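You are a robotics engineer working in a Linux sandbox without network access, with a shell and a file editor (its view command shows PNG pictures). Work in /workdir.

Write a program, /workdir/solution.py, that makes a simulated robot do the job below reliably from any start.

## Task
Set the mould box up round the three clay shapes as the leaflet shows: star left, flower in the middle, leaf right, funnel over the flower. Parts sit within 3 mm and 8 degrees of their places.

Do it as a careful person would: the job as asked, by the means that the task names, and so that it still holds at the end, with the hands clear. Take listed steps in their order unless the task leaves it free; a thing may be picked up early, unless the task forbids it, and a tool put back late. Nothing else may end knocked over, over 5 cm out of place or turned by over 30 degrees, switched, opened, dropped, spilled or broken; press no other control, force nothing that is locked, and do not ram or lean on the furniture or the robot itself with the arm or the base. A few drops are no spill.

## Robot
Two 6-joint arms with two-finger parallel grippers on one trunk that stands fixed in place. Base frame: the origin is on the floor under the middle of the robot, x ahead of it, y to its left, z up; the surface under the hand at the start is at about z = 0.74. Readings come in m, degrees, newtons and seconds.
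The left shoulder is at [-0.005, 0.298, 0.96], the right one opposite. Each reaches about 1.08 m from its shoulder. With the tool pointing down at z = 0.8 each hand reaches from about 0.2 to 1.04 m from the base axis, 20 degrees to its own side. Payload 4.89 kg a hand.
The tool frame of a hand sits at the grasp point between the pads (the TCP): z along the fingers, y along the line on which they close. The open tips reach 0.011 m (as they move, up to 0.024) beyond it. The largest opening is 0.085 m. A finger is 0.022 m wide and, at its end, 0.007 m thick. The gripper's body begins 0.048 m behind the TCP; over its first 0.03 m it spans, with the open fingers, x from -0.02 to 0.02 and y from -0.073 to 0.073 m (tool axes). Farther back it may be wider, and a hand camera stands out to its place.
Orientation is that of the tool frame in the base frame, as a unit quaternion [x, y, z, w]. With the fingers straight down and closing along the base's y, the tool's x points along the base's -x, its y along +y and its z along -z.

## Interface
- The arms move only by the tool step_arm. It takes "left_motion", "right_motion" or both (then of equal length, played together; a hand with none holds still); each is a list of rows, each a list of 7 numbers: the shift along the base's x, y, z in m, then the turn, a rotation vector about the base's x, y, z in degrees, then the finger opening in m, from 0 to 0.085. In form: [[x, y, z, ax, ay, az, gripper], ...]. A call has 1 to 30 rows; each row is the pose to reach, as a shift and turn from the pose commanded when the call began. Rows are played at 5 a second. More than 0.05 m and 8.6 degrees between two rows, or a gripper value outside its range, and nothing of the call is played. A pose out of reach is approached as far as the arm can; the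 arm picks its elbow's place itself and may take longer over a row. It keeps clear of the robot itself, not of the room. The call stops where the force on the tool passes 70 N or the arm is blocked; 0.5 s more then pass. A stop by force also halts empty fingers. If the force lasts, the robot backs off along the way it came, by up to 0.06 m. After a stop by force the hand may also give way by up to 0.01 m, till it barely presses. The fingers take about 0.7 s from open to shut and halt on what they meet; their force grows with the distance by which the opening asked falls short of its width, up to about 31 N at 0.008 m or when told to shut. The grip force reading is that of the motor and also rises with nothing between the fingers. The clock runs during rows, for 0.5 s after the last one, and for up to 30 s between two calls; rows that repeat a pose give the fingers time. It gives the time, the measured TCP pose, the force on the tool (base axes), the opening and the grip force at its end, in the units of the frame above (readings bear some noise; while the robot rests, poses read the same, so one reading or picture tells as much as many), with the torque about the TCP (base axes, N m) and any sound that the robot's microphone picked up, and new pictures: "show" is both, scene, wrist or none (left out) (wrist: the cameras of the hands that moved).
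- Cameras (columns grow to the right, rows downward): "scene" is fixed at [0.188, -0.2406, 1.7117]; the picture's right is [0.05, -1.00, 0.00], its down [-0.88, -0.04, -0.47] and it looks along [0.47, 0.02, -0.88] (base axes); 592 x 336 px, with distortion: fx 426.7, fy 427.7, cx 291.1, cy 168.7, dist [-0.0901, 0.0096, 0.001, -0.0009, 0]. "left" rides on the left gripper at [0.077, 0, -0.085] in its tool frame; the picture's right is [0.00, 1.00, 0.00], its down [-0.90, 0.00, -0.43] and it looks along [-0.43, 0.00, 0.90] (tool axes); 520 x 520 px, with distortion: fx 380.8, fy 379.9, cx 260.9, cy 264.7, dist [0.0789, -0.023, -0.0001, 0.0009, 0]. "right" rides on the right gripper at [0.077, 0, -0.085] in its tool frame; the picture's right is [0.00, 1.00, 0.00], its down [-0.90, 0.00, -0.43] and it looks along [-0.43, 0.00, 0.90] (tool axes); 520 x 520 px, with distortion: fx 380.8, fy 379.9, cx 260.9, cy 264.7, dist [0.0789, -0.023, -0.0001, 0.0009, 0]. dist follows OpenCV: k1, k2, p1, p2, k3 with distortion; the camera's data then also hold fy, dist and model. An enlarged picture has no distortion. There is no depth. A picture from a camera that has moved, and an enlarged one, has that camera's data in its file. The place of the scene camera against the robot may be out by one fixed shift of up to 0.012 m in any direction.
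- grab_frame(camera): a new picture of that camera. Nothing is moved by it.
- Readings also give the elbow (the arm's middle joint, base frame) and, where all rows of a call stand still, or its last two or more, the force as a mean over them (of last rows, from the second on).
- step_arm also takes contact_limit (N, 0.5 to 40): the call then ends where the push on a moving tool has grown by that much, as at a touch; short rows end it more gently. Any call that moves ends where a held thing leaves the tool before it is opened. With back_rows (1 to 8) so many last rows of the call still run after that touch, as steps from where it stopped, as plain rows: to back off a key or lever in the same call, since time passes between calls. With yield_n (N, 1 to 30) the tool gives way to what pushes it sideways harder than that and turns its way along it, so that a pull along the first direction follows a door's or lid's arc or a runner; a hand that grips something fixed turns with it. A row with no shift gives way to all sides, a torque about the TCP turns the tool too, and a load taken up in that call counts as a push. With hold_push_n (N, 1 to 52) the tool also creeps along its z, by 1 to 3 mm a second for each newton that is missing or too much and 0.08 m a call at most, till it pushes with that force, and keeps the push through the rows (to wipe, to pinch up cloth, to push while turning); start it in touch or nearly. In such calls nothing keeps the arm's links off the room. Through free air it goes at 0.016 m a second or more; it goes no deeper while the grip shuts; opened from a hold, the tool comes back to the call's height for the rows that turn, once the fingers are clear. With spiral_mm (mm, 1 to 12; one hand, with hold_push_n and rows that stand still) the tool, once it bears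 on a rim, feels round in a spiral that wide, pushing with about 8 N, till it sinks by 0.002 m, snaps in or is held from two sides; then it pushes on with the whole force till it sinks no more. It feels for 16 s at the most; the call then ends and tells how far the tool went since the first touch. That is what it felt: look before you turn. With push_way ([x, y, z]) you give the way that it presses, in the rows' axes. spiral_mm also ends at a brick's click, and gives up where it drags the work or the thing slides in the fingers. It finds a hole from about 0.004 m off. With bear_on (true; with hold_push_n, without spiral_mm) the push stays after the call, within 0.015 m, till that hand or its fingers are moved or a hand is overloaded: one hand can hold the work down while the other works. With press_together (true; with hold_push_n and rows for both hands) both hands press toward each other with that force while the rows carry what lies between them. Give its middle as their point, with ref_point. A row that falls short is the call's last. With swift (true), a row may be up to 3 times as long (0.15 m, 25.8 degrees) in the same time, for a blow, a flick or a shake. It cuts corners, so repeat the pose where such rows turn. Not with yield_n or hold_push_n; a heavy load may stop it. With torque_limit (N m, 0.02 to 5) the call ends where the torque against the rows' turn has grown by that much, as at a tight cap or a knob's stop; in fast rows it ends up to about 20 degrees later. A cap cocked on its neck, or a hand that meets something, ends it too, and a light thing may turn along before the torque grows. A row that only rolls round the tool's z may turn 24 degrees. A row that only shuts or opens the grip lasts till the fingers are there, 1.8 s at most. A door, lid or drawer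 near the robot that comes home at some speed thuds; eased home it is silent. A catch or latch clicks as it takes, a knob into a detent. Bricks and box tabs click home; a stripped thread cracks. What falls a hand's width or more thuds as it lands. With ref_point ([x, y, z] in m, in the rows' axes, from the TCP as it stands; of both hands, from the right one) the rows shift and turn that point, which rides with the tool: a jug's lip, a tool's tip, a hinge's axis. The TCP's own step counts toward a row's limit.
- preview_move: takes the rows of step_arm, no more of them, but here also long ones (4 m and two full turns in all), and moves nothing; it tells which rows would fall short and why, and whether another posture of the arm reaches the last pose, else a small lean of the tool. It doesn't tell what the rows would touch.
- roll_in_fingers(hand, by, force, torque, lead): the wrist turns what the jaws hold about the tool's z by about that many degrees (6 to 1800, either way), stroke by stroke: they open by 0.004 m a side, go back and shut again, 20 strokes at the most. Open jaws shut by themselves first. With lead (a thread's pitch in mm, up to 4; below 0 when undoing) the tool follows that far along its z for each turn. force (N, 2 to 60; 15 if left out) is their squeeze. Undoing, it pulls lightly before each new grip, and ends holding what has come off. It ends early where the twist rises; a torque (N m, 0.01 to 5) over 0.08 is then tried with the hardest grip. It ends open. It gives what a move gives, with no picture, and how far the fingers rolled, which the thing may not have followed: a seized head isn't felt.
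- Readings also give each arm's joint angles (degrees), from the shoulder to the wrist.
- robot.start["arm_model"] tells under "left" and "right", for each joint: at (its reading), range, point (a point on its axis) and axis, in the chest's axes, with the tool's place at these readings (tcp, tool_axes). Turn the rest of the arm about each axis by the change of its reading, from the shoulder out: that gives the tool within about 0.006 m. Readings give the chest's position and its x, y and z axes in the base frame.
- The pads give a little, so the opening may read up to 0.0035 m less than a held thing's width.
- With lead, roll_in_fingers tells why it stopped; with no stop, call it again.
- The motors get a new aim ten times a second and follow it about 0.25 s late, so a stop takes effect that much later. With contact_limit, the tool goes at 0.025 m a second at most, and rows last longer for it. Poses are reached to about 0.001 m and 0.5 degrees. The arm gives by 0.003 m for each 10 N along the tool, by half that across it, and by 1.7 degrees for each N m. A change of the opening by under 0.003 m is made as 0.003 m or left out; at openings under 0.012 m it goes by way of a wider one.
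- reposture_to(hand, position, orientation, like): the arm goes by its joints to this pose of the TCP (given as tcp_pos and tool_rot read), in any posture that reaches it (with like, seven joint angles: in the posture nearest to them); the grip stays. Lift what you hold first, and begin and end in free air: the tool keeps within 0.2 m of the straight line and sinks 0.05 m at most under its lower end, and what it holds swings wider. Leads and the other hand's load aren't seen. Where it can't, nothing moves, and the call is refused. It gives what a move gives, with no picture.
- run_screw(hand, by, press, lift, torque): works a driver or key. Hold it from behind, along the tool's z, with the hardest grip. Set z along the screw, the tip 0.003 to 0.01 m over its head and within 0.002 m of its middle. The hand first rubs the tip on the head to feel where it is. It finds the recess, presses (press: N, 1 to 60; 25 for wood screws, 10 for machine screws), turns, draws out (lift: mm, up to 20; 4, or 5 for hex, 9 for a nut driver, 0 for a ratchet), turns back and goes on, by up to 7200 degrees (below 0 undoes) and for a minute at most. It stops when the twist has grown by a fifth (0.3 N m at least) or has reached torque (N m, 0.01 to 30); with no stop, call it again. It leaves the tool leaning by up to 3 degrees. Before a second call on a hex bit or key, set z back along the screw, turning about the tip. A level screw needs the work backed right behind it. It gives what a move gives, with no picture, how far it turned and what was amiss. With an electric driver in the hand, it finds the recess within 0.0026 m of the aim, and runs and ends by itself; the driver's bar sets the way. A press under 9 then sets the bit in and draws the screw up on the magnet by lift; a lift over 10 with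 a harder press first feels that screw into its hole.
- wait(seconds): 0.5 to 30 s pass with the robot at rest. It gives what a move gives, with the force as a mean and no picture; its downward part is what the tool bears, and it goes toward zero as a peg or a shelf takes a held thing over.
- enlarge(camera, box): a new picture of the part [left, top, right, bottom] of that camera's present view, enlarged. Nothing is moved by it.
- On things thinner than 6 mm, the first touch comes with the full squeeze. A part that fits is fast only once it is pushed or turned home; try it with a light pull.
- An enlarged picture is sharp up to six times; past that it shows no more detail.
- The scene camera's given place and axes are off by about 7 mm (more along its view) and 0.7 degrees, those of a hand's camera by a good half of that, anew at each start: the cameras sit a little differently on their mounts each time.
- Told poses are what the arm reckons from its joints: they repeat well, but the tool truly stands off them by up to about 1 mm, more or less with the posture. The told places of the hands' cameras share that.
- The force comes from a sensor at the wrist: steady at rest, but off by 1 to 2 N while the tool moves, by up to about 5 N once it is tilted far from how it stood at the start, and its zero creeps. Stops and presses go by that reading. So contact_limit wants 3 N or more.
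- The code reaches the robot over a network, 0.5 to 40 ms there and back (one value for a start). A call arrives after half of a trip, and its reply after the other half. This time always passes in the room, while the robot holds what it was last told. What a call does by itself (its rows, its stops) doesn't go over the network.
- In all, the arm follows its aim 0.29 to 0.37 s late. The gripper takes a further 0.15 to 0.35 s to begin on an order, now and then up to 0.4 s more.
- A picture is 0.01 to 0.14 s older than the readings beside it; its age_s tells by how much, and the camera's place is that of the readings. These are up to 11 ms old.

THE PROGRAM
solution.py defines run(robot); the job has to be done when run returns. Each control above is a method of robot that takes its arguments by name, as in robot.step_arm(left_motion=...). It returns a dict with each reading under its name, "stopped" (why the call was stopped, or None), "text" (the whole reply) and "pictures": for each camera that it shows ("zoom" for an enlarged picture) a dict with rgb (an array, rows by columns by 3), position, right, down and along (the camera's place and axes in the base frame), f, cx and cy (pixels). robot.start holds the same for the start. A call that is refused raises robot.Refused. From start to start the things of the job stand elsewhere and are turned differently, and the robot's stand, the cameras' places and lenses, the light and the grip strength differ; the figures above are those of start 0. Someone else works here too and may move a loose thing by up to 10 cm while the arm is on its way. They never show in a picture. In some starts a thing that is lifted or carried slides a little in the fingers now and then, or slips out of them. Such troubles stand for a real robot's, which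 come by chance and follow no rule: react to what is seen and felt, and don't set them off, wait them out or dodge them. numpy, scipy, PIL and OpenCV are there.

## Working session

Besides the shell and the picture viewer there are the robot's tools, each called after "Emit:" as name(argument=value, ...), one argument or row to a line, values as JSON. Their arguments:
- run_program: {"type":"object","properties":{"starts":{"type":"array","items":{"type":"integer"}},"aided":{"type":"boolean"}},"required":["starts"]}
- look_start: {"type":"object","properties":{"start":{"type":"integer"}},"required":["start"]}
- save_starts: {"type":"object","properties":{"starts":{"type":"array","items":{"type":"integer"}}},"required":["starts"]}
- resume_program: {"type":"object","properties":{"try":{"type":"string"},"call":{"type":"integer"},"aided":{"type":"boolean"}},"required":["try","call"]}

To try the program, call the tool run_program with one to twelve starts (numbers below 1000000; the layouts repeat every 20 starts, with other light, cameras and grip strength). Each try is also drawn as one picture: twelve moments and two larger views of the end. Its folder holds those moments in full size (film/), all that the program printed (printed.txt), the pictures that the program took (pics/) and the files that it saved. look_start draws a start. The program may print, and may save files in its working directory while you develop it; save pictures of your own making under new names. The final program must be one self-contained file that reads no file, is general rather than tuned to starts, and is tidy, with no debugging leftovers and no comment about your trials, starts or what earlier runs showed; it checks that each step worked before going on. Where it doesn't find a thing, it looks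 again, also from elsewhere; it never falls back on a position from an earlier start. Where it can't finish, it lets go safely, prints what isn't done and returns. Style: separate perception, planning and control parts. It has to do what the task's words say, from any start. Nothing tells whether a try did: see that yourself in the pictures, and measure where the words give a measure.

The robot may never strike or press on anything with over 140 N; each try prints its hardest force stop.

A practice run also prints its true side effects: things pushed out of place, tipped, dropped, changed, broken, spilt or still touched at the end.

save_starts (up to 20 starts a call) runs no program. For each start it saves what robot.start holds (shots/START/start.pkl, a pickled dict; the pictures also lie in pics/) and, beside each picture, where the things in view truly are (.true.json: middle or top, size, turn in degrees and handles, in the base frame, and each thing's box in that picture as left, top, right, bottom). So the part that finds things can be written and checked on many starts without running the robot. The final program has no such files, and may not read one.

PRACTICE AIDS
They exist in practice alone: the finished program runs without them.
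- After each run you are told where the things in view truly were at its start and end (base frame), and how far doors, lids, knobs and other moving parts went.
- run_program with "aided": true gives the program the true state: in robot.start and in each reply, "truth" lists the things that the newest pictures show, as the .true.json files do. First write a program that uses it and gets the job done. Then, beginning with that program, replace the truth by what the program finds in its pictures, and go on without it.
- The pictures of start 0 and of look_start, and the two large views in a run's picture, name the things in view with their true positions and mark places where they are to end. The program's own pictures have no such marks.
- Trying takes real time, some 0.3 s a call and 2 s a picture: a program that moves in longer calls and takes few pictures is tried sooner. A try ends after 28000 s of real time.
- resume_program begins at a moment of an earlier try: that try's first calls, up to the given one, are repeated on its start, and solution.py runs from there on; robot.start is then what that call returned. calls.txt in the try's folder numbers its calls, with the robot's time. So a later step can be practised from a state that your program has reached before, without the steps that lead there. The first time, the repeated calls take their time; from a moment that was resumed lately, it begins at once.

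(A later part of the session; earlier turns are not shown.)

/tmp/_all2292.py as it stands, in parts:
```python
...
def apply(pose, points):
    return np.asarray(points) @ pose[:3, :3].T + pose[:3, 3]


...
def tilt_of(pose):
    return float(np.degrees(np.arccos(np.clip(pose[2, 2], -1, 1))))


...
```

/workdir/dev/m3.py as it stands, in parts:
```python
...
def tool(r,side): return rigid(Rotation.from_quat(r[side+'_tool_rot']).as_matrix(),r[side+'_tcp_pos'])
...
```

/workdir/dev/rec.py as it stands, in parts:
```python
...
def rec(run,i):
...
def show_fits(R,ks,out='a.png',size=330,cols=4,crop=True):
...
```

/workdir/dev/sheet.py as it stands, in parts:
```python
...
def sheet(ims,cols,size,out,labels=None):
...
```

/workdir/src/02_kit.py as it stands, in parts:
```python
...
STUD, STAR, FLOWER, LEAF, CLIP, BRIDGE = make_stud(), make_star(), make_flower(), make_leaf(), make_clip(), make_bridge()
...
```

```bash
cd /workdir/dev; python3 - <<'P'
from rec import *
R=rec('017',45); P=R['P']
ims,lab=show_fits(R,[436,437,438,439,444],size=400)
for n in (188,189,190,191): print(n,P[n].o['where'],P[n].tool[:3,3],[(t['centre'],t['tilt'],t['yaw']) for t in P[n].o['truth'] if 'clip' in t['name']])
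for k in (437,438,439,444): print(k,apply(R['fits'][k][3],CLIP.solid.centre),tilt_of(R['fits'][k][3]))
sheet(ims,5,400,'a.png',lab)
P
grep -B12 "shut 32.9" ../runs/017_start45/log.txt | cut -c1-160
```

```text
188 advance/measure [0.735 0.107 0.85 ] [([0.661, -0.09, 0.811], 0, 90.0), ([0.595, -0.091, 0.811], 0, 0.0), ([0.749, 0.079, 0.761], 0, -114.0), ([0.661, 0.03, 0.811], 0, 180.0)]
189 advance/measure [0.715 0.079 0.85 ] [([0.661, -0.09, 0.811], 0, 90.0), ([0.595, -0.091, 0.811], 0, 0.0), ([0.749, 0.079, 0.761], 0, -114.0), ([0.661, 0.03, 0.811], 0, 180.0)]
190 advance/mount/take [0.749 0.078 0.816] [([0.661, -0.09, 0.811], 0, 90.0), ([0.595, -0.091, 0.811], 0, 0.0), ([0.749, 0.079, 0.761], 0, -114.0), ([0.661, 0.03, 0.811], 0, 180.0)]
191 advance/mount/hand_over/measure_load [0.435 0.002 0.989] [([0.661, -0.09, 0.811], 0, 90.0), ([0.595, -0.091, 0.811], 0, 0.0), ([0.444, -0.001, 0.971], 48, -2.0), ([0.661, 0.03, 0.811], 0, 180.0)]
437 [0.742 0.081 0.754] 90.4593932468592
438 [ 0.444 -0.011  0.97 ] 53.95784299098764
439 [ 0.445 -0.012  0.969] 53.13177166084203
444 [ 0.453 -0.008  0.951] 80.4693122248552
[1140s cpu93]    fit 431 clip pics [187] sup 0.88/1.00 n237 d [-1.   0.   1.6] [-0.  0.  0.]
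[1140s cpu93]    fit 432 clip pics [187] sup 0.89/1.00 n237 d [0.2 0.  0.5] [-0.2  1.2  0. ]
[1140s cpu93]    fit 433 clip pics [187] sup 0.88/1.00 n237 d [-0.  0.  0.] [-0.1  0.   0.1]
[1140s cpu93] done mount call 535
[1158s cpu93]    fit 434 clip pics [188, 189] sup 0.82/1.00 n493 d [-0.7 -0.   1.5] [0.4 0.2 0. ]
[1158s cpu93] measured left clip [742.6  81.4 753.7] [747.6  70.9 761.4] t90.7 y66.7
[1158s cpu95] PLAN clip cost 8.5 left->right w 33/18 gripcost 2.2 tilt 14/0 seat 3 tcp [ 0.  21.5 27.4]
[1165s cpu95]    fit 435 clip pics [190] sup 0.92/1.00 n190 d [-0.2  0.   0.2] [ 0.  0. -0.]
[1165s cpu95]    fit 436 clip pics [190] sup 0.93/1.00 n193 d [-0.2  0.   0.3] [ 0.   0.3 -0.2]
[1165s cpu95]    fit 437 clip pics [190] sup 0.93/1.00 n193 d [-0.1 -0.   0. ] [ 0.   0.3 -0.2]
[1167s cpu95]   creep  err [-0.16 -0.49  0.23] 0.13 F [0.6 0.6 0.5] call 545
[1170s cpu95]   creep  err [0.01 0.62 0.44] 0.13 F [0.1 0.2 0.7] call 546
[1172s cpu95]  shut 32.9 vs 32.9
```

View /workdir/dev/a.png

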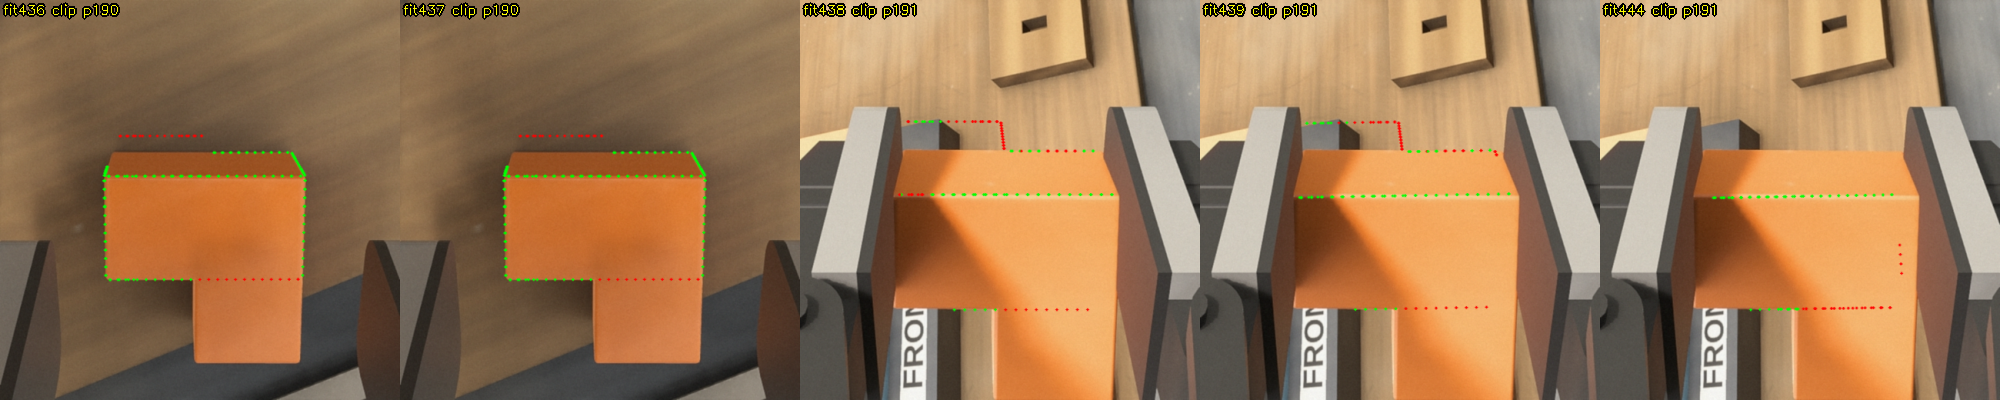

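```bash
cd /workdir; wc -l src/*.py; cat src/12_looking.py
```

```text
    16 src/00_head.py
   174 src/01_geometry.py
   179 src/02_kit.py
    97 src/03_robot_model.py
    79 src/04_pictures.py
   164 src/05_fitting.py
   169 src/06_search.py
   147 src/07_colours.py
   235 src/08_scene.py
   120 src/09_paths.py
   293 src/10_grips.py
   114 src/11_hand.py
   191 src/12_looking.py
   261 src/13_assembly.py
  2239 total
# =============================================================================================
# Control: moving the two hands about and looking
# =============================================================================================

OVERVIEWS = ((0.62, 0.15), (0.62, -0.2), (0.75, -0.3), (0.75, 0.25), (0.48, -0.3), (0.48, 0.25))
CALIBRATION_VIEWS = ((0.27, 0, 45), (0.26, 80, 30), (0.26, -80, 30), (0.25, 0, 12))     # span, turn, slant
STOCK_VIEWS = (                                                                          # x, y, heading, slant
    (0.04, 0.2, -80, 30), (-0.08, 0.2, 0, 30), (-0.02, 0.28, 80, 15), (-0.08, 0.02, 80, 30), (0.04, -0.14, 80, 30),
    (-0.08, -0.22, 80, 15), (-0.08, -0.22, 0, 30), (0.04, -0.3, -80, 30), (-0.02, -0.06, -80, 15))
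WIDER_VIEWS = (
    (0, 0, 0, 2), (0, 0.22, 0, 2), (0, -0.22, 0, 2), (-0.05, 0.42, 80, 15), (-0.05, -0.42, -80, 15),
    (-0.27, 0.33, 80, 10), (-0.27, 0.11, 80, 10), (-0.27, -0.11, -80, 10), (-0.27, -0.33, -80, 10))
MOULD_VIEWS = ((0, 35), (80, 25), (-80, 25), (0, 8))                                     # heading, slant
UNKNOWN_GROUND = Solid([block(0, 1500, -1000, 1000, 0, 950)], 500 * MM)


class Crew:
    """The two hands and what they know of the scene."""

    def __init__(self, robot):
        self.hands = self.left, self.right = Hand(robot, "left"), Hand(robot, "right")
        self.scene = None
        self.surveys = 0

    def other(self, hand):
        return self.right if hand is self.left else self.left

    def nearer_hand(self, point):
        return min(self.hands, key=lambda hand: np.linalg.norm(point - hand.kinematics.points[0]))

    def obstacles(self, hand, with_other=False):
        other = self.other(hand)
        solids = self.scene.solids(hand.load, other.load) if self.scene else [(UNKNOWN_GROUND, np.eye(4))]
        if not with_other:
            return Obstacles(solids)
        solids += [(gripper_at(other.opening), other.pose), (other.load.kind.solid, other.pose @ other.held)]
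        return Obstacles(solids, other.kinematics.link_balls(other.joints))

    def park(self, hand):
        if distance(hand.aim, hand.rest) > 0.01:
            hand.move(*plan_travel(hand, hand.rest, self.obstacles(hand)), stride=0.045)

    def travel(self, hand, goal):
        """Takes the hand to the goal, after the other one has made room unless it holds something."""
        other = self.other(hand)
        if not other.load:
            self.park(other)
        path = plan_travel(hand, goal, self.obstacles(hand, with_other=bool(other.load)))
        hand.move(*path, stride=0.03 if hand.load else 0.045)

    def view(self, hand, point, span, heading, slants, half_width=None, **wishes):
        """A list with a picture of the point from about that side; empty if the hand finds no view."""
        hand.open(WIDEST)
        pose = plan_view(hand, self.obstacles(hand), point, span, heading, slants, **wishes)
        if pose is None:
            return []
        self.travel(hand, pose)
        return [hand.look(None if half_width is None else point, half_width)]

    def find_kit(self, attempt):
        """Finds the board and the base, and calibrates both hand cameras on the base."""
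        self.scene, overview, base = None, [], None
        aside = (0, 20, -20)[attempt % 3]
        for x, y in OVERVIEWS:
            point = np.array([x, y, TABLE_HEIGHT])
            overview += self.view(self.nearer_hand(point), point, 0.52, aside, (10, 20, 30))
            board = find_board(overview) if len(overview) > 1 + attempt % 4 else None
            base = None if board is None else find_base(overview, board)
            if base is not None:
                break
        if base is None:
            raise Trouble("the board with the base is not in view")
        self.scene = Scene(board, base, find_clutter(overview, board), unknown=[(UNKNOWN_PARTS, board)])
        for hand in self.right, self.left:
            middle, pictures = self.scene.base[:3, 3], []
            for span, turn, slant in CALIBRATION_VIEWS:
                heading = hand.heading_to(middle) + turn + aside
                pictures += self.view(hand, middle, span, heading, (slant, slant + 10), 0.115)
            fit = calibrate(hand.camera, self.scene.base, pictures, hand.look())
            if fit.support < max(0.76 - 0.05 * attempt, 0.6):
                raise Trouble(f"the base does not match its model in the {hand.side} camera")
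            self.scene.base = fit.pose
        board[2, 3] = self.scene.base[2, 3] - BASE_HEIGHT
        self.scene.board = best_of(fit_pose(BOARD, board @ place(x, 0), overview, LEVEL, reaches=2.5 * COARSE_TO_FINE)
                                   for x in (0, -10, 10)).pose

    def sweep(self, views):
        """Pictures of the board from those views, at each survey from a little elsewhere."""
        turn, span = ((-25, 0.34), (0, 0.38), (25, 0.44))[self.surveys % 3]
        pictures = []
        for x, y, heading, slant in views:
            hand = self.left if y > -0.04 else self.right
            pictures += self.view(hand, apply(self.scene.board, [x, y, 0]), span, heading + turn, (slant, slant + 10))
        return pictures

    def survey(self):
        """Looks over the whole board and lists the parts; looks closer and farther out for those it misses."""
        scene = self.scene
        scene.unknown = [(UNKNOWN_PARTS, scene.board)]
        self.surveys += 1
        pictures = self.sweep(STOCK_VIEWS)
        if not self.refit_base(pictures, LEVEL, 8 * MM):
            base = find_base(pictures, scene.board)
            scene.move_base(scene.base if base is None else base)
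            if not self.refit_base(pictures, LEVEL, 10 * MM):
                raise Trouble("the base is not in view")
        scene.clutter = find_clutter(pictures, scene.board)
        recheck_parts(scene, pictures)
        self.find_missing(pictures)
        if any(scene.missing(kind) for kind in KINDS):
            self.find_missing(self.sweep(WIDER_VIEWS))
        if any(scene.missing(kind) for kind in KINDS) and scene.on_mould():
            self.search_mould()
        scene.unknown = []

    def find_missing(self, pictures):
        """Adds the parts that the pictures show, with a close look at what they leave unexplained."""
        scene = self.scene
        take_stock(scene, pictures)
        for colour in COLOURS:
            for spot in unexplained_spots(scene, colour, pictures):
                kinds = [kind for kind in KINDS if kind.colour == colour and scene.missing(kind)]
                if kinds and not scene.holds(spot, colour):
                    largest = max(kinds, key=lambda kind: kind.solid.radius)
                    identify(scene, colour, [(spot, self.close_ups(self.nearer_hand(spot), spot, largest))])

    def mould_pictures(self):
        """Enlarged pictures of the mould from all round."""
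        middle, pictures = self.scene.base[:3, 3] + 0.03 * UP, []
        for turn, slant in MOULD_VIEWS:
            pictures += self.view(self.right, middle, 0.28, turn, (slant, slant + 10), 0.11)
        return pictures

    def search_mould(self):
        """Looks for the missing parts among those on the mould, where colours cannot tell them apart."""
        scene, pictures = self.scene, self.mould_pictures()
        spots = apply(scene.base, np.array(list(itertools.product((-16, 16), (-45, -15, 15, 45), [25]))) * MM)
        for colour in COLOURS:
            identify(scene, colour, [(spot, best_pictures(spot, pictures, scene.hiders())) for spot in spots], 0.62)

    def refit_base(self, pictures, slack, reach):
        """Moves the base, with what sits on it, to where the pictures show it, if they do."""
        scene = self.scene
        seated = [part for part in scene.parts if part.seat is not None]
        mould = make_mould(tuple((part.kind, part.seat) for part in seated))
        fit = best_of(fit_pose(mould, scene.base, pictures, slack, scene.part_solids(*seated), reaches)
                      for reaches in (COARSE_TO_FINE[2:], np.geomspace(reach, COARSE_TO_FINE[-1], 6)))
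        if fit.support > LEAST_SUPPORT * fit.in_sight and fit.seen > 30:
            scene.move_base(fit.pose)
            return True
        return False

    def close_ups(self, hand, point, kind, part=None):
        """Two enlarged pictures of a part of that kind at the point, from different sides."""
        targets = apply(part.pose, kind.solid.points[::15]) if part else point[None]
        hiders, pictures = self.scene.hiders(part), []
        for turn in (-35, 40):
            pictures += self.view(hand, point, viewing_span(kind), hand.heading_to(point) + turn, (35, 25, 48, 12),
                                  kind.solid.radius + 0.018, targets=targets, hiders=hiders, earlier=pictures)
        if not pictures:
            raise Trouble(f"the {hand.side} hand finds no view of the {kind.name}")
        return pictures

    def measure(self, hand, part):
        """Finds the part's exact pose from close by, with the way its peg lies."""
        scene, kind = self.scene, part.kind
        pictures, hiders = self.close_ups(hand, part.middle, kind, part), scene.hiders(part)
        slides = (0, -7, 7, -14, 14) if kind in WALLS else (0,)
        fit = best_of(fit_pose(kind.solid, part.pose @ place(x, 0), pictures, NEARBY, hiders) for x in slides)
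        if kind in SHAPES or kind is STUD or fit.support < 0.75 * fit.in_sight:
            fresh = search_pose(kind, part.middle, pictures, hiders)
            fit = fresh if fresh.support > fit.support + 0.03 else fit
        if not is_credible(scene, kind, fit, pictures):
            scene.parts.remove(part)
            raise Trouble(f"the {kind.name} is no longer where it was")
        part.pose, part.measured = fit.pose, True
        if scene.is_near_seat(part):
            self.refit_base([hand.look(part.middle, 0.1)], BASE_DRIFT, 4 * MM)
            scene.settle(part)
        if kind is STUD:
            part.pose = with_level_x(part.pose)
        if kind.look_alikes and not turn_peg_by_slot(scene, part):
            pictures = list(pictures)
            for turn in (0, 50, -50):
                if turn_peg_by_sight(scene, part, pictures):
                    break
                peg = apply(part.pose, PEG_SOLID.points[::3])
                pictures += self.view(hand, peg.mean(0), 0.24, hand.heading_to(part.middle) + turn, (70, 58, 78, 45), 0.03,
                                      targets=peg, hiders=scene.hiders(), earlier=pictures[2:])
            else:
                turn_peg_by_sight(scene, part, pictures)
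```

```bash
cd /workdir; cat src/13_assembly.py
```

```text
# =============================================================================================
# Control: the assembly
# =============================================================================================

FEELING_OFFSETS = np.array([(0, 0), (0, 0), (1, 0), (-1, 0), (0, 1), (0, -1), (2, 0), (-2, 0)]) * 0.8 * MM
ENGAGED = 4.5 * MM
MOST_TROUBLES = 24


class Assembler(Crew):
    def assemble(self):
        """Works through the leaflet, taking stock anew after every trouble."""
        kit_found, doubtful, troubles = False, True, 0
        while True:
            try:
                if not kit_found:
                    self.find_kit(troubles)
                kit_found = True
                if doubtful:
                    self.survey()
                doubtful = False
                step = self.open_step()
                if not step:
                    return self.final_check()
                self.advance(step)
            except Trouble as trouble:
                print("Trouble:", trouble)
                doubtful, troubles = True, troubles + 1
                if troubles > MOST_TROUBLES:
                    raise
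                self.free_hands()

    def open_step(self):
        """The kinds that still have free seats in the first unfinished step of the leaflet."""
        steps = ([kind for kind in step if self.scene.free_seats(kind)] for step in LEAFLET_STEPS)
        return next(filter(None, steps), None)

    def advance(self, kinds):
        """Takes a close look at the next loose part of these kinds, or mounts it if it has had one.
        What has fallen on the mould comes before all else. All shapes get their look first, since
        that which the others would hinder most goes first."""
        scene = self.scene
        parts = sorted((part for part in scene.parts if part.kind in kinds and part.seat is None),
                       key=lambda part: (not scene.is_near_seat(part), part.tries, part.middle[0]))
        if scene.strays():
            parts = [max(scene.strays(), key=lambda part: part.middle[2])]
        if not parts:
            raise Trouble("not found: " + ", ".join(kind.name for kind in kinds))
        parts = parts if kinds[0] in SHAPES else parts[:1]
        for part in parts:
            if not part.measured:
                return self.measure(self.nearer_hand(part.middle), part)

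        def hindrance(part):
            others = [(kind.solid, scene.base @ kind.places[0]) for kind in kinds if kind is not part.kind]
            transfer = TransferPlanner(scene, part, self.hands, others).with_one_hand(HANDOVER_COST + 8)
            return -(part.tries // 2), transfer.cost if transfer else np.inf, part.kind is LEAF

        part = max(parts, key=hindrance) if len(parts) > 1 else parts[0]
        part.tries, part.measured = part.tries + 1, False
        transfer = TransferPlanner(scene, part, self.hands).cheapest() if part.kind in kinds else None
        return self.mount(part, transfer) if transfer else self.lift_out(part)

    def mount(self, part, transfer):
        self.pick(transfer.picker, part, transfer.pick_grip)
        if transfer.meeting is not None:
            self.hand_over(part, transfer)
        self.insert(transfer.placer, part, transfer)
        self.confirm(transfer.placer, part, transfer)
        print(f"The {part.kind.name} is in place.")

    def lift_out(self, part):
        """Picks up in any way a part that cannot go straight to its seat, so that it gets put down where
        there is more room. If it stays out of reach on the mould, what hems it in comes off first."""
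        scene = self.scene
        pick = TransferPlanner(scene, part, self.hands, more_grips=makeshift_grips(part)).any_pick()
        if pick:
            self.pick(pick[0], part, pick[1])
            raise Trouble(f"the {part.kind.name} has to be put aside for now")
        if not scene.settle(part, 1.6):
            blocker = scene.blocker_of(part)
            if blocker and part.tries >= 3:
                blocker.seat, blocker.tries, blocker.measured = None, 0, False
                self.lift_out(blocker)
            raise Trouble(f"the fingers find no room round the {part.kind.name}")

    def sight(self, hand, part, slack, hiders=()):
        """The part's fit in one enlarged picture from where the hand is."""
        picture = hand.look(part.middle, part.kind.solid.radius + 0.012)
        return fit_nearby(part.kind, part.pose, picture, slack, self.scene.hiders(part) + list(hiders))

    def take(self, hand, part, grip, slack, hiders=()):
        """Comes to the part, makes sure of its pose, and shuts the fingers on it."""
        hand.open(grip.width + grip.room)
        self.travel(hand, backed_off(part.pose @ grip.tool, HOVER))
        fit = self.sight(hand, part, slack, hiders)
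        shift, angle = pose_gap(part.kind, fit.pose, part.pose)
        moved = shift > 3 * MM + 3 * slack[0] or angle > 8 + 3 * np.degrees(slack[3])
        if moved or fit.support < (LEAST_SUPPORT - 0.1) * fit.in_sight:
            raise Trouble(f"the {part.kind.name} is no longer where it was")
        part.pose = fit.pose
        tool = part.pose @ grip.tool
        try:
            if hand.creep(backed_off(tool, 12 * MM), 4 * MM) or hand.creep(tool, 2 * MM):
                raise Trouble(f"the {hand.side} hand met something on its way to the {part.kind.name}")
            if part.kind in WALLS and grip.width > 0.02 and not self.other(hand).load:
                grip = self.deepen(hand, part, grip)
            hand.shut_on(part, grip)
        except Trouble:
            hand.move(backed_off(hand.aim, HOVER), stride=0.01)
            raise

    @staticmethod
    def deepen(hand, part, grip):
        """Feels for what a flat part lies on; returns the grip whose shut fingertips just clear that."""
        tool = part.pose @ grip.tool
        hand.creep(backed_off(tool, -6 * MM), 1 * MM)
        spare = (inverse(tool) @ hand.pose)[2, 3] - (tip_reach(grip.width) - tip_reach(hand.opening)) - 0.6 * MM
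        grip = replace(grip, tool=backed_off(grip.tool, -max(spare, 0)))
        hand.move(part.pose @ grip.tool)
        return grip

    def pick(self, hand, part, grip):
        self.take(hand, part, grip, np.r_[[0.7 * MM] * 3, np.radians([0.7] * 3)])
        hand.move(shifted(hand.aim, 0.02 * UP), stride=5 * MM)

    def hand_over(self, part, transfer):
        giver, taker = transfer.picker, transfer.placer
        self.travel(giver, transfer.meeting @ inverse(giver.held))
        self.measure_load(giver)
        part.pose = giver.pose @ giver.held
        hiders = [(gripper_at(giver.opening), giver.pose)]
        taker.open(transfer.place_grip.width + PICK_ROOM)
        self.travel(taker, backed_off(part.pose @ transfer.place_grip.tool, 3 * HOVER))
        try:
            self.take(taker, part, transfer.place_grip, np.r_[[1.5 * MM] * 3, np.radians([3] * 3)], hiders)
        except Trouble:
            taker.move(backed_off(taker.aim, 2 * HOVER), stride=0.012)
            raise
        giver.open(giver.width + PICK_ROOM)
        giver.move(backed_off(giver.aim, 3 * HOVER), stride=0.012)

    def measure_load(self, hand):
        """Finds how the part lies between the fingers, also where it has slid."""
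        part = hand.load
        part.pose = hand.pose @ hand.held
        picture = hand.look(part.middle, part.kind.solid.radius + 0.008)
        fit = fit_in_hand(part.kind, part.pose, picture, self.scene.hiders(part))
        if fit.support < (LEAST_SUPPORT + 0.1) * fit.in_sight:
            raise Trouble(f"the {part.kind.name} does not lie in the fingers as it was taken")
        part.pose, hand.held = fit.pose, inverse(hand.pose) @ fit.pose

    def measure_seat(self, hand, target):
        """Looks at the base past the held part; returns the pose that the part has to come to."""
        part, scene = hand.load, self.scene
        part.pose = hand.pose @ hand.held
        pictures = [hand.look((scene.base @ target)[:3, 3], 0.1)]
        if not self.refit_base(pictures, BASE_DRIFT, 6 * MM):
            raise Trouble("the base is no longer where it was")
        goal = scene.base @ target
        if part.kind in (SHORT_WALL, CLIP, BRIDGE):
            goal = shifted(goal, seat_shift(scene, goal, pictures))
        tool, obstacles = goal @ inverse(hand.held), self.obstacles(hand)
        if obstacles.gap(gripper_at(hand.opening), tool, 1 * MM) < -1.5 * MM or reach_cost(hand, obstacles, tool) == np.inf:
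            raise Trouble(f"the {part.kind.name} has shifted in the fingers too far to be set in")
        return goal

    def insert(self, hand, part, transfer):
        """Lowers the part into its seat by touch, feeling round it where it lands on the rim."""
        def tool_at(height, offset=np.zeros(3)):
            return shifted(goal, UP * height + offset) @ inverse(hand.held)

        entry = part.kind.entry
        goal = self.scene.base @ transfer.target
        self.travel(hand, tool_at(entry + HOVER))
        self.measure_load(hand)
        goal = self.measure_seat(hand, transfer.target)
        hand.move(tool_at(entry + 16 * MM))
        height = entry
        for ahead, aside in FEELING_OFFSETS:
            hand.creep(tool_at(height + 7 * MM), 3 * MM, 2 * TOUCH)
            self.measure_load(hand)
            goal = self.measure_seat(hand, transfer.target)
            facing_way = unit((hand.pose @ hand.camera.mount)[:3, 2] * (1, 1, 0))
            offset = ahead * facing_way + aside * np.cross(UP, facing_way)
            hand.creep(tool_at(height + 2.5 * MM, offset), 1.5 * MM)
            hand.creep(tool_at(0, offset), 1.2 * MM)
            height = min((hand.pose @ hand.held)[2, 3] - goal[2, 3], entry)
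            if height < min(entry, GROOVE_DEPTH * MM) - ENGAGED:
                break
            hand.move(shifted(hand.aim, 11 * MM * UP), stride=4 * MM)
        else:
            raise Trouble(f"the {part.kind.name} does not go into its place")
        hand.open(hand.width + RELEASE_ROOM)
        part.pose = goal
        hand.move(backed_off(hand.aim, HOVER), stride=8 * MM)

    def confirm(self, hand, part, transfer):
        """Checks that the part sits in its seat, from close by if the first look leaves doubt."""
        scene, kind = self.scene, part.kind
        self.refit_base([hand.look(part.middle, 0.1)], BASE_DRIFT, 4 * MM)
        part.pose = scene.base @ transfer.target
        fit = self.sight(hand, part, np.r_[0.7 * MM, 0.7 * MM, 4 * MM, np.radians([4, 4, 4])])
        if fit.support > LEAST_SUPPORT * fit.in_sight and scene.sits(kind, fit.pose, transfer.seat):
            scene.settle(part)
        else:
            self.measure(hand, part)
        if part.seat is None:
            shift, angle = scene.seat_error(kind, part.pose, transfer.seat)
            raise Trouble(f"the {kind.name} sits {shift / MM:.1f} mm and {angle:.0f} degrees off its place")

    def final_check(self):
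        """Looks at the finished mould from all round, to see that every part still sits."""
        pictures = self.mould_pictures()
        self.refit_base(pictures, LEVEL, 4 * MM)
        recheck_parts(self.scene, pictures)
        if self.open_step():
            raise Trouble("out of place again: " + ", ".join(self.undone()))

    def put_down(self, hand):
        """Sets the held part down by touch where there is room round it."""
        part, tool = hand.load, plan_put_down(self.scene, hand)
        if tool is None:
            raise Trouble(f"there is no spot to put the {part.kind.name} down on")
        self.travel(hand, shifted(tool, 0.03 * UP))
        hand.creep(shifted(tool, -8 * MM * UP), 1.5 * MM)
        part.pose = hand.pose @ hand.held
        hand.open(hand.width + PICK_ROOM)
        hand.move(backed_off(hand.aim, HOVER), stride=0.01)

    def free_hands(self):
        """Puts down whatever is still held, forgets what has fallen, and takes both hands out of the way."""
        for hand in sorted(self.hands, key=lambda hand: bool(hand.load)):
            try:
                if hand.load and not hand.has_lost_load():
                    self.put_down(hand)
            except Trouble as trouble:
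                print("Trouble:", trouble)
            if hand.load:
                self.scene.parts.remove(hand.load)
                hand.open(hand.opening + PICK_ROOM)
            try:
                self.park(hand)
            except Trouble as trouble:
                print("Trouble:", trouble)
                hand.play(hand.rows_through([shifted(hand.aim, 0.1 * UP)], 0.02))

    def undone(self):
        counts = {kind: len(self.scene.free_seats(kind) if self.scene else kind.places) for kind in KINDS}
        return [f"{count} x {kind.name}" for kind, count in counts.items() if count]


def run(robot):
    assembler = Assembler(robot)
    try:
        assembler.assemble()
    except (Trouble, robot.Refused) as trouble:
        print("Giving up:", trouble)
        assembler.free_hands()
    undone = assembler.undone()
    print("Not in place: " + ", ".join(undone) if undone else "The mould box is set up.")
```

```bash
cd /workdir; cat src/06_search.py; cat dev/rec.py; cat dev/build.sh; cat dev/drops.py
```

```text
# =============================================================================================
# Perception: finding the pose of a part that may lie any way up
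# =============================================================================================

TEMPLATE_RADIUS, TEMPLATE_SHIFT, EDGE_BINS = 18, 13, 8
TEMPLATE_SIZE = 2 * (TEMPLATE_RADIUS + 2) + 1


def viewing_span(kind):
    return 0.16 + 1.7 * kind.solid.radius


def facing(direction):
    """Axes whose z lies along the direction."""
    z = unit(direction)
    x = unit(np.cross(np.eye(3)[np.argmin(np.abs(z))], z))
    return np.stack([x, np.cross(z, x), z], 1)


def edge_bins(directions):
    return np.round(np.arctan2(directions[..., 1], directions[..., 0]) / np.pi * EDGE_BINS).astype(int) % EDGE_BINS


class Templates:
    """A part's visible edges from all round, as a sparse matrix to correlate with an EdgeField."""

    def __init__(self, kind, count=330, rolls=32):
        solid, span = kind.solid, viewing_span(kind)
        z = 1 - 2 * (np.arange(count) + 0.5) / count
        angle = np.arange(count) * np.pi * (3 - np.sqrt(5))
        directions = np.c_[np.sqrt(1 - z * z)[:, None] * np.c_[np.cos(angle), np.sin(angle)], z]
        self.directions = np.vstack([directions, UP, -UP])
        self.visible = []
        for direction in self.directions:
            index, contour = solid.visible_edges(solid.centre + span * direction)
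            foreshortening = np.linalg.norm(np.cross(solid.tangents[index], direction), axis=1)
            length = np.cumsum(np.where(contour, 1.0, 0.5) * foreshortening)
            self.visible.append(index[np.searchsorted(length, (np.arange(70) + 0.5) / 70 * length[-1])])
        sector = max(2 * np.pi / len(kind.turns), 0.5)
        distinct = np.flatnonzero(np.r_[angle % (2 * np.pi) <= sector, True, True])
        turns = np.array([spin("z", roll) for roll in np.arange(rolls) * 360 / rolls])
        rotations, cells = [], []
        for k in distinct:
            rotation = turns @ facing(-self.directions[k]).T
            points = (solid.points[self.visible[k]] - solid.centre) @ rotation.transpose(0, 2, 1)
            flat = points[..., :2] * span / (span + points[..., 2:]) * TEMPLATE_RADIUS / solid.radius
            column, row = np.moveaxis(np.round(flat).astype(int) + TEMPLATE_SIZE // 2, -1, 0)
            bins = edge_bins(solid.tangents[self.visible[k]] @ rotation.transpose(0, 2, 1))
            rotations.append(rotation)
            cells.append((bins * TEMPLATE_SIZE + row) * TEMPLATE_SIZE + column)
        self.rotations, cells = np.concatenate(rotations), np.concatenate(cells)
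        self.matrix = csr_matrix((np.full(cells.size, 1 / cells.shape[1], np.float32), cells.ravel(),
                                  np.arange(0, cells.size + 1, cells.shape[1])),
                                 shape=(len(cells), EDGE_BINS * TEMPLATE_SIZE ** 2))


templates_of = functools.lru_cache(maxsize=None)(Templates)


class EdgeField:
    """How near each pixel round a spot lies to an edge of each direction, looking straight at it."""

    def __init__(self, picture, spot, radius):
        self.eye = picture.pose[:3, 3]
        self.axes, self.span = facing(spot - self.eye), np.linalg.norm(spot - self.eye)
        self.f = TEMPLATE_RADIUS * self.span / radius
        self.half = TEMPLATE_SIZE // 2 + TEMPLATE_SHIFT
        steps = np.arange(-2 * self.half, 2 * self.half + 1) / (2 * self.f)
        rays = np.stack(np.broadcast_arrays(steps[None, :], steps[:, None], 1.0), -1) @ self.axes.T
        points = self.eye + rays * self.span
        pixels = picture.project(points)
        patch = sample(picture.blurred(max(0.6, 0.3 * picture.f / self.f)), pixels)
        right, down = (cv2.Sobel(patch, cv2.CV_32F, *order) / 4 for order in ((1, 0), (0, 1)))
        changes = np.array([np.linalg.norm(down * np.cos(a) - right * np.sin(a), axis=2)
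                            for a in np.arange(EDGE_BINS) * np.pi / EDGE_BINS])
        strongest = changes.max(0) + 1e-6
        ridge = (strongest / cv2.dilate(strongest, np.ones((5, 5)))) ** 2
        strength = np.clip(strongest / (patch.mean(2) + 40) / (2 * CLEAR_CONTRAST) - 0.2, 0, 1) * ridge
        strength *= picture.holds(pixels)
        self.maps = np.array([cv2.GaussianBlur(cv2.dilate(layer, np.ones((4, 4))), (0, 0), 1.6)[::2, ::2]
                              for layer in (strength * (changes / strongest) ** 5).astype(np.float32)])

    def best_matches(self, templates, count):
        """Rotations and lines of sight of the templates that match best."""
        windows = np.lib.stride_tricks.sliding_window_view(self.maps, (TEMPLATE_SIZE,) * 2, (1, 2))
        scores = templates.matrix @ windows.transpose(0, 3, 4, 1, 2).reshape(templates.matrix.shape[1], -1)
        for k in np.argsort(-scores.max(1))[:count]:
            row, column = np.array(np.unravel_index(scores[k].argmax(), windows.shape[1:3])) - TEMPLATE_SHIFT
            yield self.axes @ templates.rotations[k], self.axes @ [column / self.f, row / self.f, 1]

    def score(self, kind, rotation, centres):
        """How well the part, turned like that, matches with its middle at each of the centres."""
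        solid, templates = kind.solid, templates_of(kind)
        index = templates.visible[np.argmax(templates.directions @ (rotation.T @ (self.eye - centres.mean(0))))]
        points = (centres[:, None] + (solid.points[index] - solid.centre) @ rotation.T - self.eye) @ self.axes
        cells = np.round(points[..., :2] / points[..., 2:] * self.f).astype(int) + self.half
        column, row = np.moveaxis(np.clip(cells, 0, 2 * self.half), -1, 0)
        return self.maps[edge_bins(solid.tangents[index] @ rotation.T @ self.axes), row, column].mean(1)

    def likeliest(self, kind, pose, shifts):
        """The score and the pose of the best match among shifts of the pose; short ones are preferred."""
        scores = self.score(kind, pose[:3, :3], apply(pose, kind.solid.centre) + shifts)
        scores -= 3 * np.linalg.norm(shifts, axis=1)
        return scores.max(), shifted(pose, shifts[scores.argmax()])


def pose_gap(kind, first, second, turns=None):
    """Shift and angle between two poses of a part, counting its symmetry."""
    shift = np.linalg.norm(apply(first, kind.solid.centre) - apply(second, kind.solid.centre))
    if len(kind.turns) > 2:
        return shift, tilt_of(inverse(first) @ second)
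    return shift, min(angle_between(first, second @ flat_pose(0, 0, 0, turn)) for turn in turns or kind.turns)


def search_pose(kind, spot, pictures, hiders=(), tries=14):
    """The best fit of the part, in any attitude, near the spot."""
    solid = kind.solid
    fields = [EdgeField(picture, spot, solid.radius) for picture in pictures]
    guesses = []
    for own in fields:
        depths = own.span + np.linspace(-1, 1, 25) * max(0.8 * solid.radius, 18 * MM)
        for rotation, ray in own.best_matches(templates_of(kind), 150):
            centres = own.eye + depths[:, None] * ray
            scores = sum(field.score(kind, rotation, centres) for field in fields)
            scores -= 0.02 * np.abs(np.linspace(-1, 1, len(depths)))
            guesses.append((scores.max(), rigid(rotation, centres[scores.argmax()] - rotation @ solid.centre)))
    all_turns = [turn + extra for turn in kind.turns for extra in (0,) + kind.look_alikes]
    tried, fits = [], []
    for _, pose in sorted(guesses, key=lambda guess: -guess[0]):
        gaps = (pose_gap(kind, pose, other, all_turns) for other in tried)
        if not any(shift < 0.2 * solid.radius and angle < 17 for shift, angle in gaps):
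            tried.append(pose)
            reaches = np.r_[0.16, 0.11, 0.07] * solid.radius + 0.5 * MM
            fits.append(fit_pose(solid, pose, pictures, hiders=hiders, reaches=np.r_[reaches, 1.2 * MM]))
            if len(tried) == tries:
                break
    best = sorted(fits, key=lambda fit: -fit.support)[:3]
    variants = [fit.pose for fit in best] + [best[0].pose @ flat_pose(0, 0, 0, turn) for turn in kind.look_alikes]
    return best_of(fit_pose(solid, pose, pictures, hiders=hiders, reaches=COARSE_TO_FINE[1:]) for pose in variants)


def fit_nearby(kind, pose, picture, slack, hiders):
    """The fit of a part that is turned much as in that pose, but may stand a few mm off it."""
    shifts = np.array(list(itertools.product(range(-5, 6), repeat=3))) * MM
    _, moved = EdgeField(picture, apply(pose, kind.solid.centre), kind.solid.radius).likeliest(kind, pose, shifts)
    unturned = fit_pose(kind.solid, moved, [picture], slack * np.repeat([1, 0.01], 3), hiders, expected=pose).pose
    fits = [fit_pose(kind.solid, start, [picture], slack, hiders, reaches, expected=pose)
            for start, reaches in ((pose, COARSE_TO_FINE), (unturned, COARSE_TO_FINE[2:]))]
    return max(fits, key=lambda fit: fit.support - pose_gap(kind, fit.pose, pose)[1] / 100)


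def fit_in_hand(kind, pose, picture, hiders):
    """The fit of a held part, which may have slid and turned between the pads from that pose."""
    solid, axes = kind.solid, picture.tool[:3, :3]
    firm = np.r_[0.8 * MM, 0.4 * MM, 0.6 * MM, np.radians([0.6, 2.5, 2])]
    loose = np.r_[4 * MM, 0.4 * MM, 4 * MM, np.radians([1, 15, 8])]
    fit = fit_pose(solid, pose, [picture], firm, hiders, COARSE_TO_FINE[1:], axes=axes)
    if fit.support > 0.9 * fit.in_sight:
        return fit
    middle = apply(pose, solid.centre)
    edges, guesses = EdgeField(picture, middle, solid.radius), []
    slides = np.array([(x, 0, z) for x in range(-14, 15) for z in range(-14, 19)]) * MM @ axes.T
    for angle in range(-40, 41, 8):
        rotation = spin(axes[:, 1], angle) @ pose[:3, :3]
        score, guess = edges.likeliest(kind, rigid(rotation, middle - rotation @ solid.centre), slides)
        guesses.append((score - abs(angle) / 1000, guess))
    starts = [pose] + [guess for _, guess in sorted(guesses, key=lambda guess: -guess[0])[:5]]
    slid = best_of(fit_pose(solid, start, [picture], loose, hiders, axes=axes) for start in starts)
    return slid if slid.support > fit.support + 0.07 else fit
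from env import *
SOL={k.name:k.solid for k in KINDS}; SOL.update(base=BASE,board=BOARD,peg=PEG_SOLID)
class LazyPicture(Picture):
    def __getattr__(s,n):
        if n=='rgb': s.rgb=cv2.imdecode(s.o['jpg'],1); return s.rgb
        if n=='size': return np.array(s.rgb.shape[1::-1])
        raise AttributeError(n)
    def forget(s): s.__dict__.pop('rgb',None); s._blurred={}
def rec(run,i):
    f=sorted(glob.glob(f'/workdir/runs/{run}_start{i}/rec.pkl'))[-1]; R=pickle.load(open(f,'rb'))
    cams={s:Camera(R['start'],s) for s in('left','right')}
    for s in cams: cams[s].mount=R['mounts'][s]
    P=[]
    if 'pics' not in R:
        R['pics']=[]; g=open(f.replace('rec.pkl','pics.pkl'),'rb')
        while g.peek(1): R['pics'].append(pickle.load(g))
    for n,o in enumerate(R['pics']):
        p=LazyPicture.__new__(LazyPicture); p.camera=cams[o['side']]; p.opening=o['opening']; p.tool=o['tool']; p.f=o['f']; p.centre=o['centre']
        p._blurred={}; p.o=o; p.n=n; P.append(p)
    R['P']=P; R['cams']=cams; R['log']=open(f.replace('rec.pkl','log.txt')).read(); return R
def scene_of(p):
    s=p.o['scene']; sc=Scene(s['board'].copy(),s['base'].copy(),[Solid([q.reshape(3,-1,3) for q in h],10*MM) for h in s.get('clutter',[])])
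    sc.parts=[Part(KN[n],q.copy(),seat) for n,q,seat in s['parts']]; return sc
def show_fits(R,ks,out='a.png',size=330,cols=4,crop=True):
    ims=[];lab=[]
    for k in ks:
        n,pics,p0,p1=R['fits'][k]
        for j in pics[:4]:
            p=R['P'][j]; c=apply(p1,SOL[n].centre); h=int(max(40,(SOL[n].radius+.012)/p.pixel_size(c))); u=p.project(c)
            if crop and h<200:
                p.rgb; q=Picture.__new__(Picture); q.__dict__.update(p.__dict__); z=size/(2*h); M=np.array([[z,0,-z*(u[0]-h)],[0,z,-z*(u[1]-h)]])
                q.rgb=cv2.warpAffine(p.rgb,M,(size,size),flags=cv2.INTER_CUBIC); q.f=p.f*z; q.centre=(p.centre-(u-h))*z; q.size=np.array([size,size]); q._blurred={}
                ims.append(overlay(q,[(SOL[n],p1)],scale=.8))
            else: ims.append(overlay(p,[(SOL[n],p1)]))
            lab.append(f'fit{k} {n} p{j}')
    return ims,lab
class FakeRobot:
    def __init__(s,start): s.start=start
def hands_of(R):
    hs=[Hand(FakeRobot(R['start']),s) for s in('left','right')]
    for h in hs: h.camera=R['cams'][h.side]
    return hs
#!/bin/bash
# build.sh [debug] [extra]
cd /workdir; python3 - "$@" <<'P'
import glob,sys
s='\n\n'.join(open(f).read().rstrip('\n')+'\n' for f in sorted(glob.glob('src/*.py')))
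for a in sys.argv[1:]: s+='\n\n'+open(f'dev/{a}.py').read()
compile(s,'solution.py','exec'); open('solution.py','w').write(s); print(len(s.splitlines()),'lines')
P
# ---- development only: lets go of carried parts at random, to practise the recovery
_DP,_DSEED={'stud':.1,'long wall':.45,'short wall':.45,'clip':.15,'bridge':.4},3; _DN=collections.Counter()

def _inject(robot,n,k):
    if 'rng' not in _ST: _ST['rng']=np.random.default_rng([_DSEED,int(robot.start['pictures']['left']['rgb'].sum())]); _ST['drops']=0
    rng=_ST['rng']
    if n=='step_arm' and _ST['where'][-1:]==['travel'] and 'put_down' not in _ST['where'] and _ST['drops']<7:
        key=[x for x in k if x.endswith('_motion')][0]; rows=k[key]; side=key.split('_')[0]; h=getattr(_ST['A'],side)
        if h.load and len(rows)>6 and rng.random()<_DP.get(h.load.kind.name,.12)/(1+2*_DN[h.load.kind.name]):
            j=int(rng.integers(0,len(rows)-3)); w=min(h.opening+.012,.085); _ST['drops']+=1; _DN[h.load.kind.name]+=1
            rows=[list(r) for r in rows[:j+5]]
            for r in rows[j:]: r[6]=w
            robot.step_arm(**{key:rows}); r=robot.step_arm(**{key:[[0]*7]*4}); _ST['n']+=1
            _say('INJECT drop',h.load.kind.name,'row',j,'of',len(k[key]),'at',(np.array(r[side+'_tcp_pos'])-_ST['A'].scene.base[:3,3]).round(3)*1e3)
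            return dict(r,stopped='the held thing left the tool')
    return getattr(robot,n)(**k)
```

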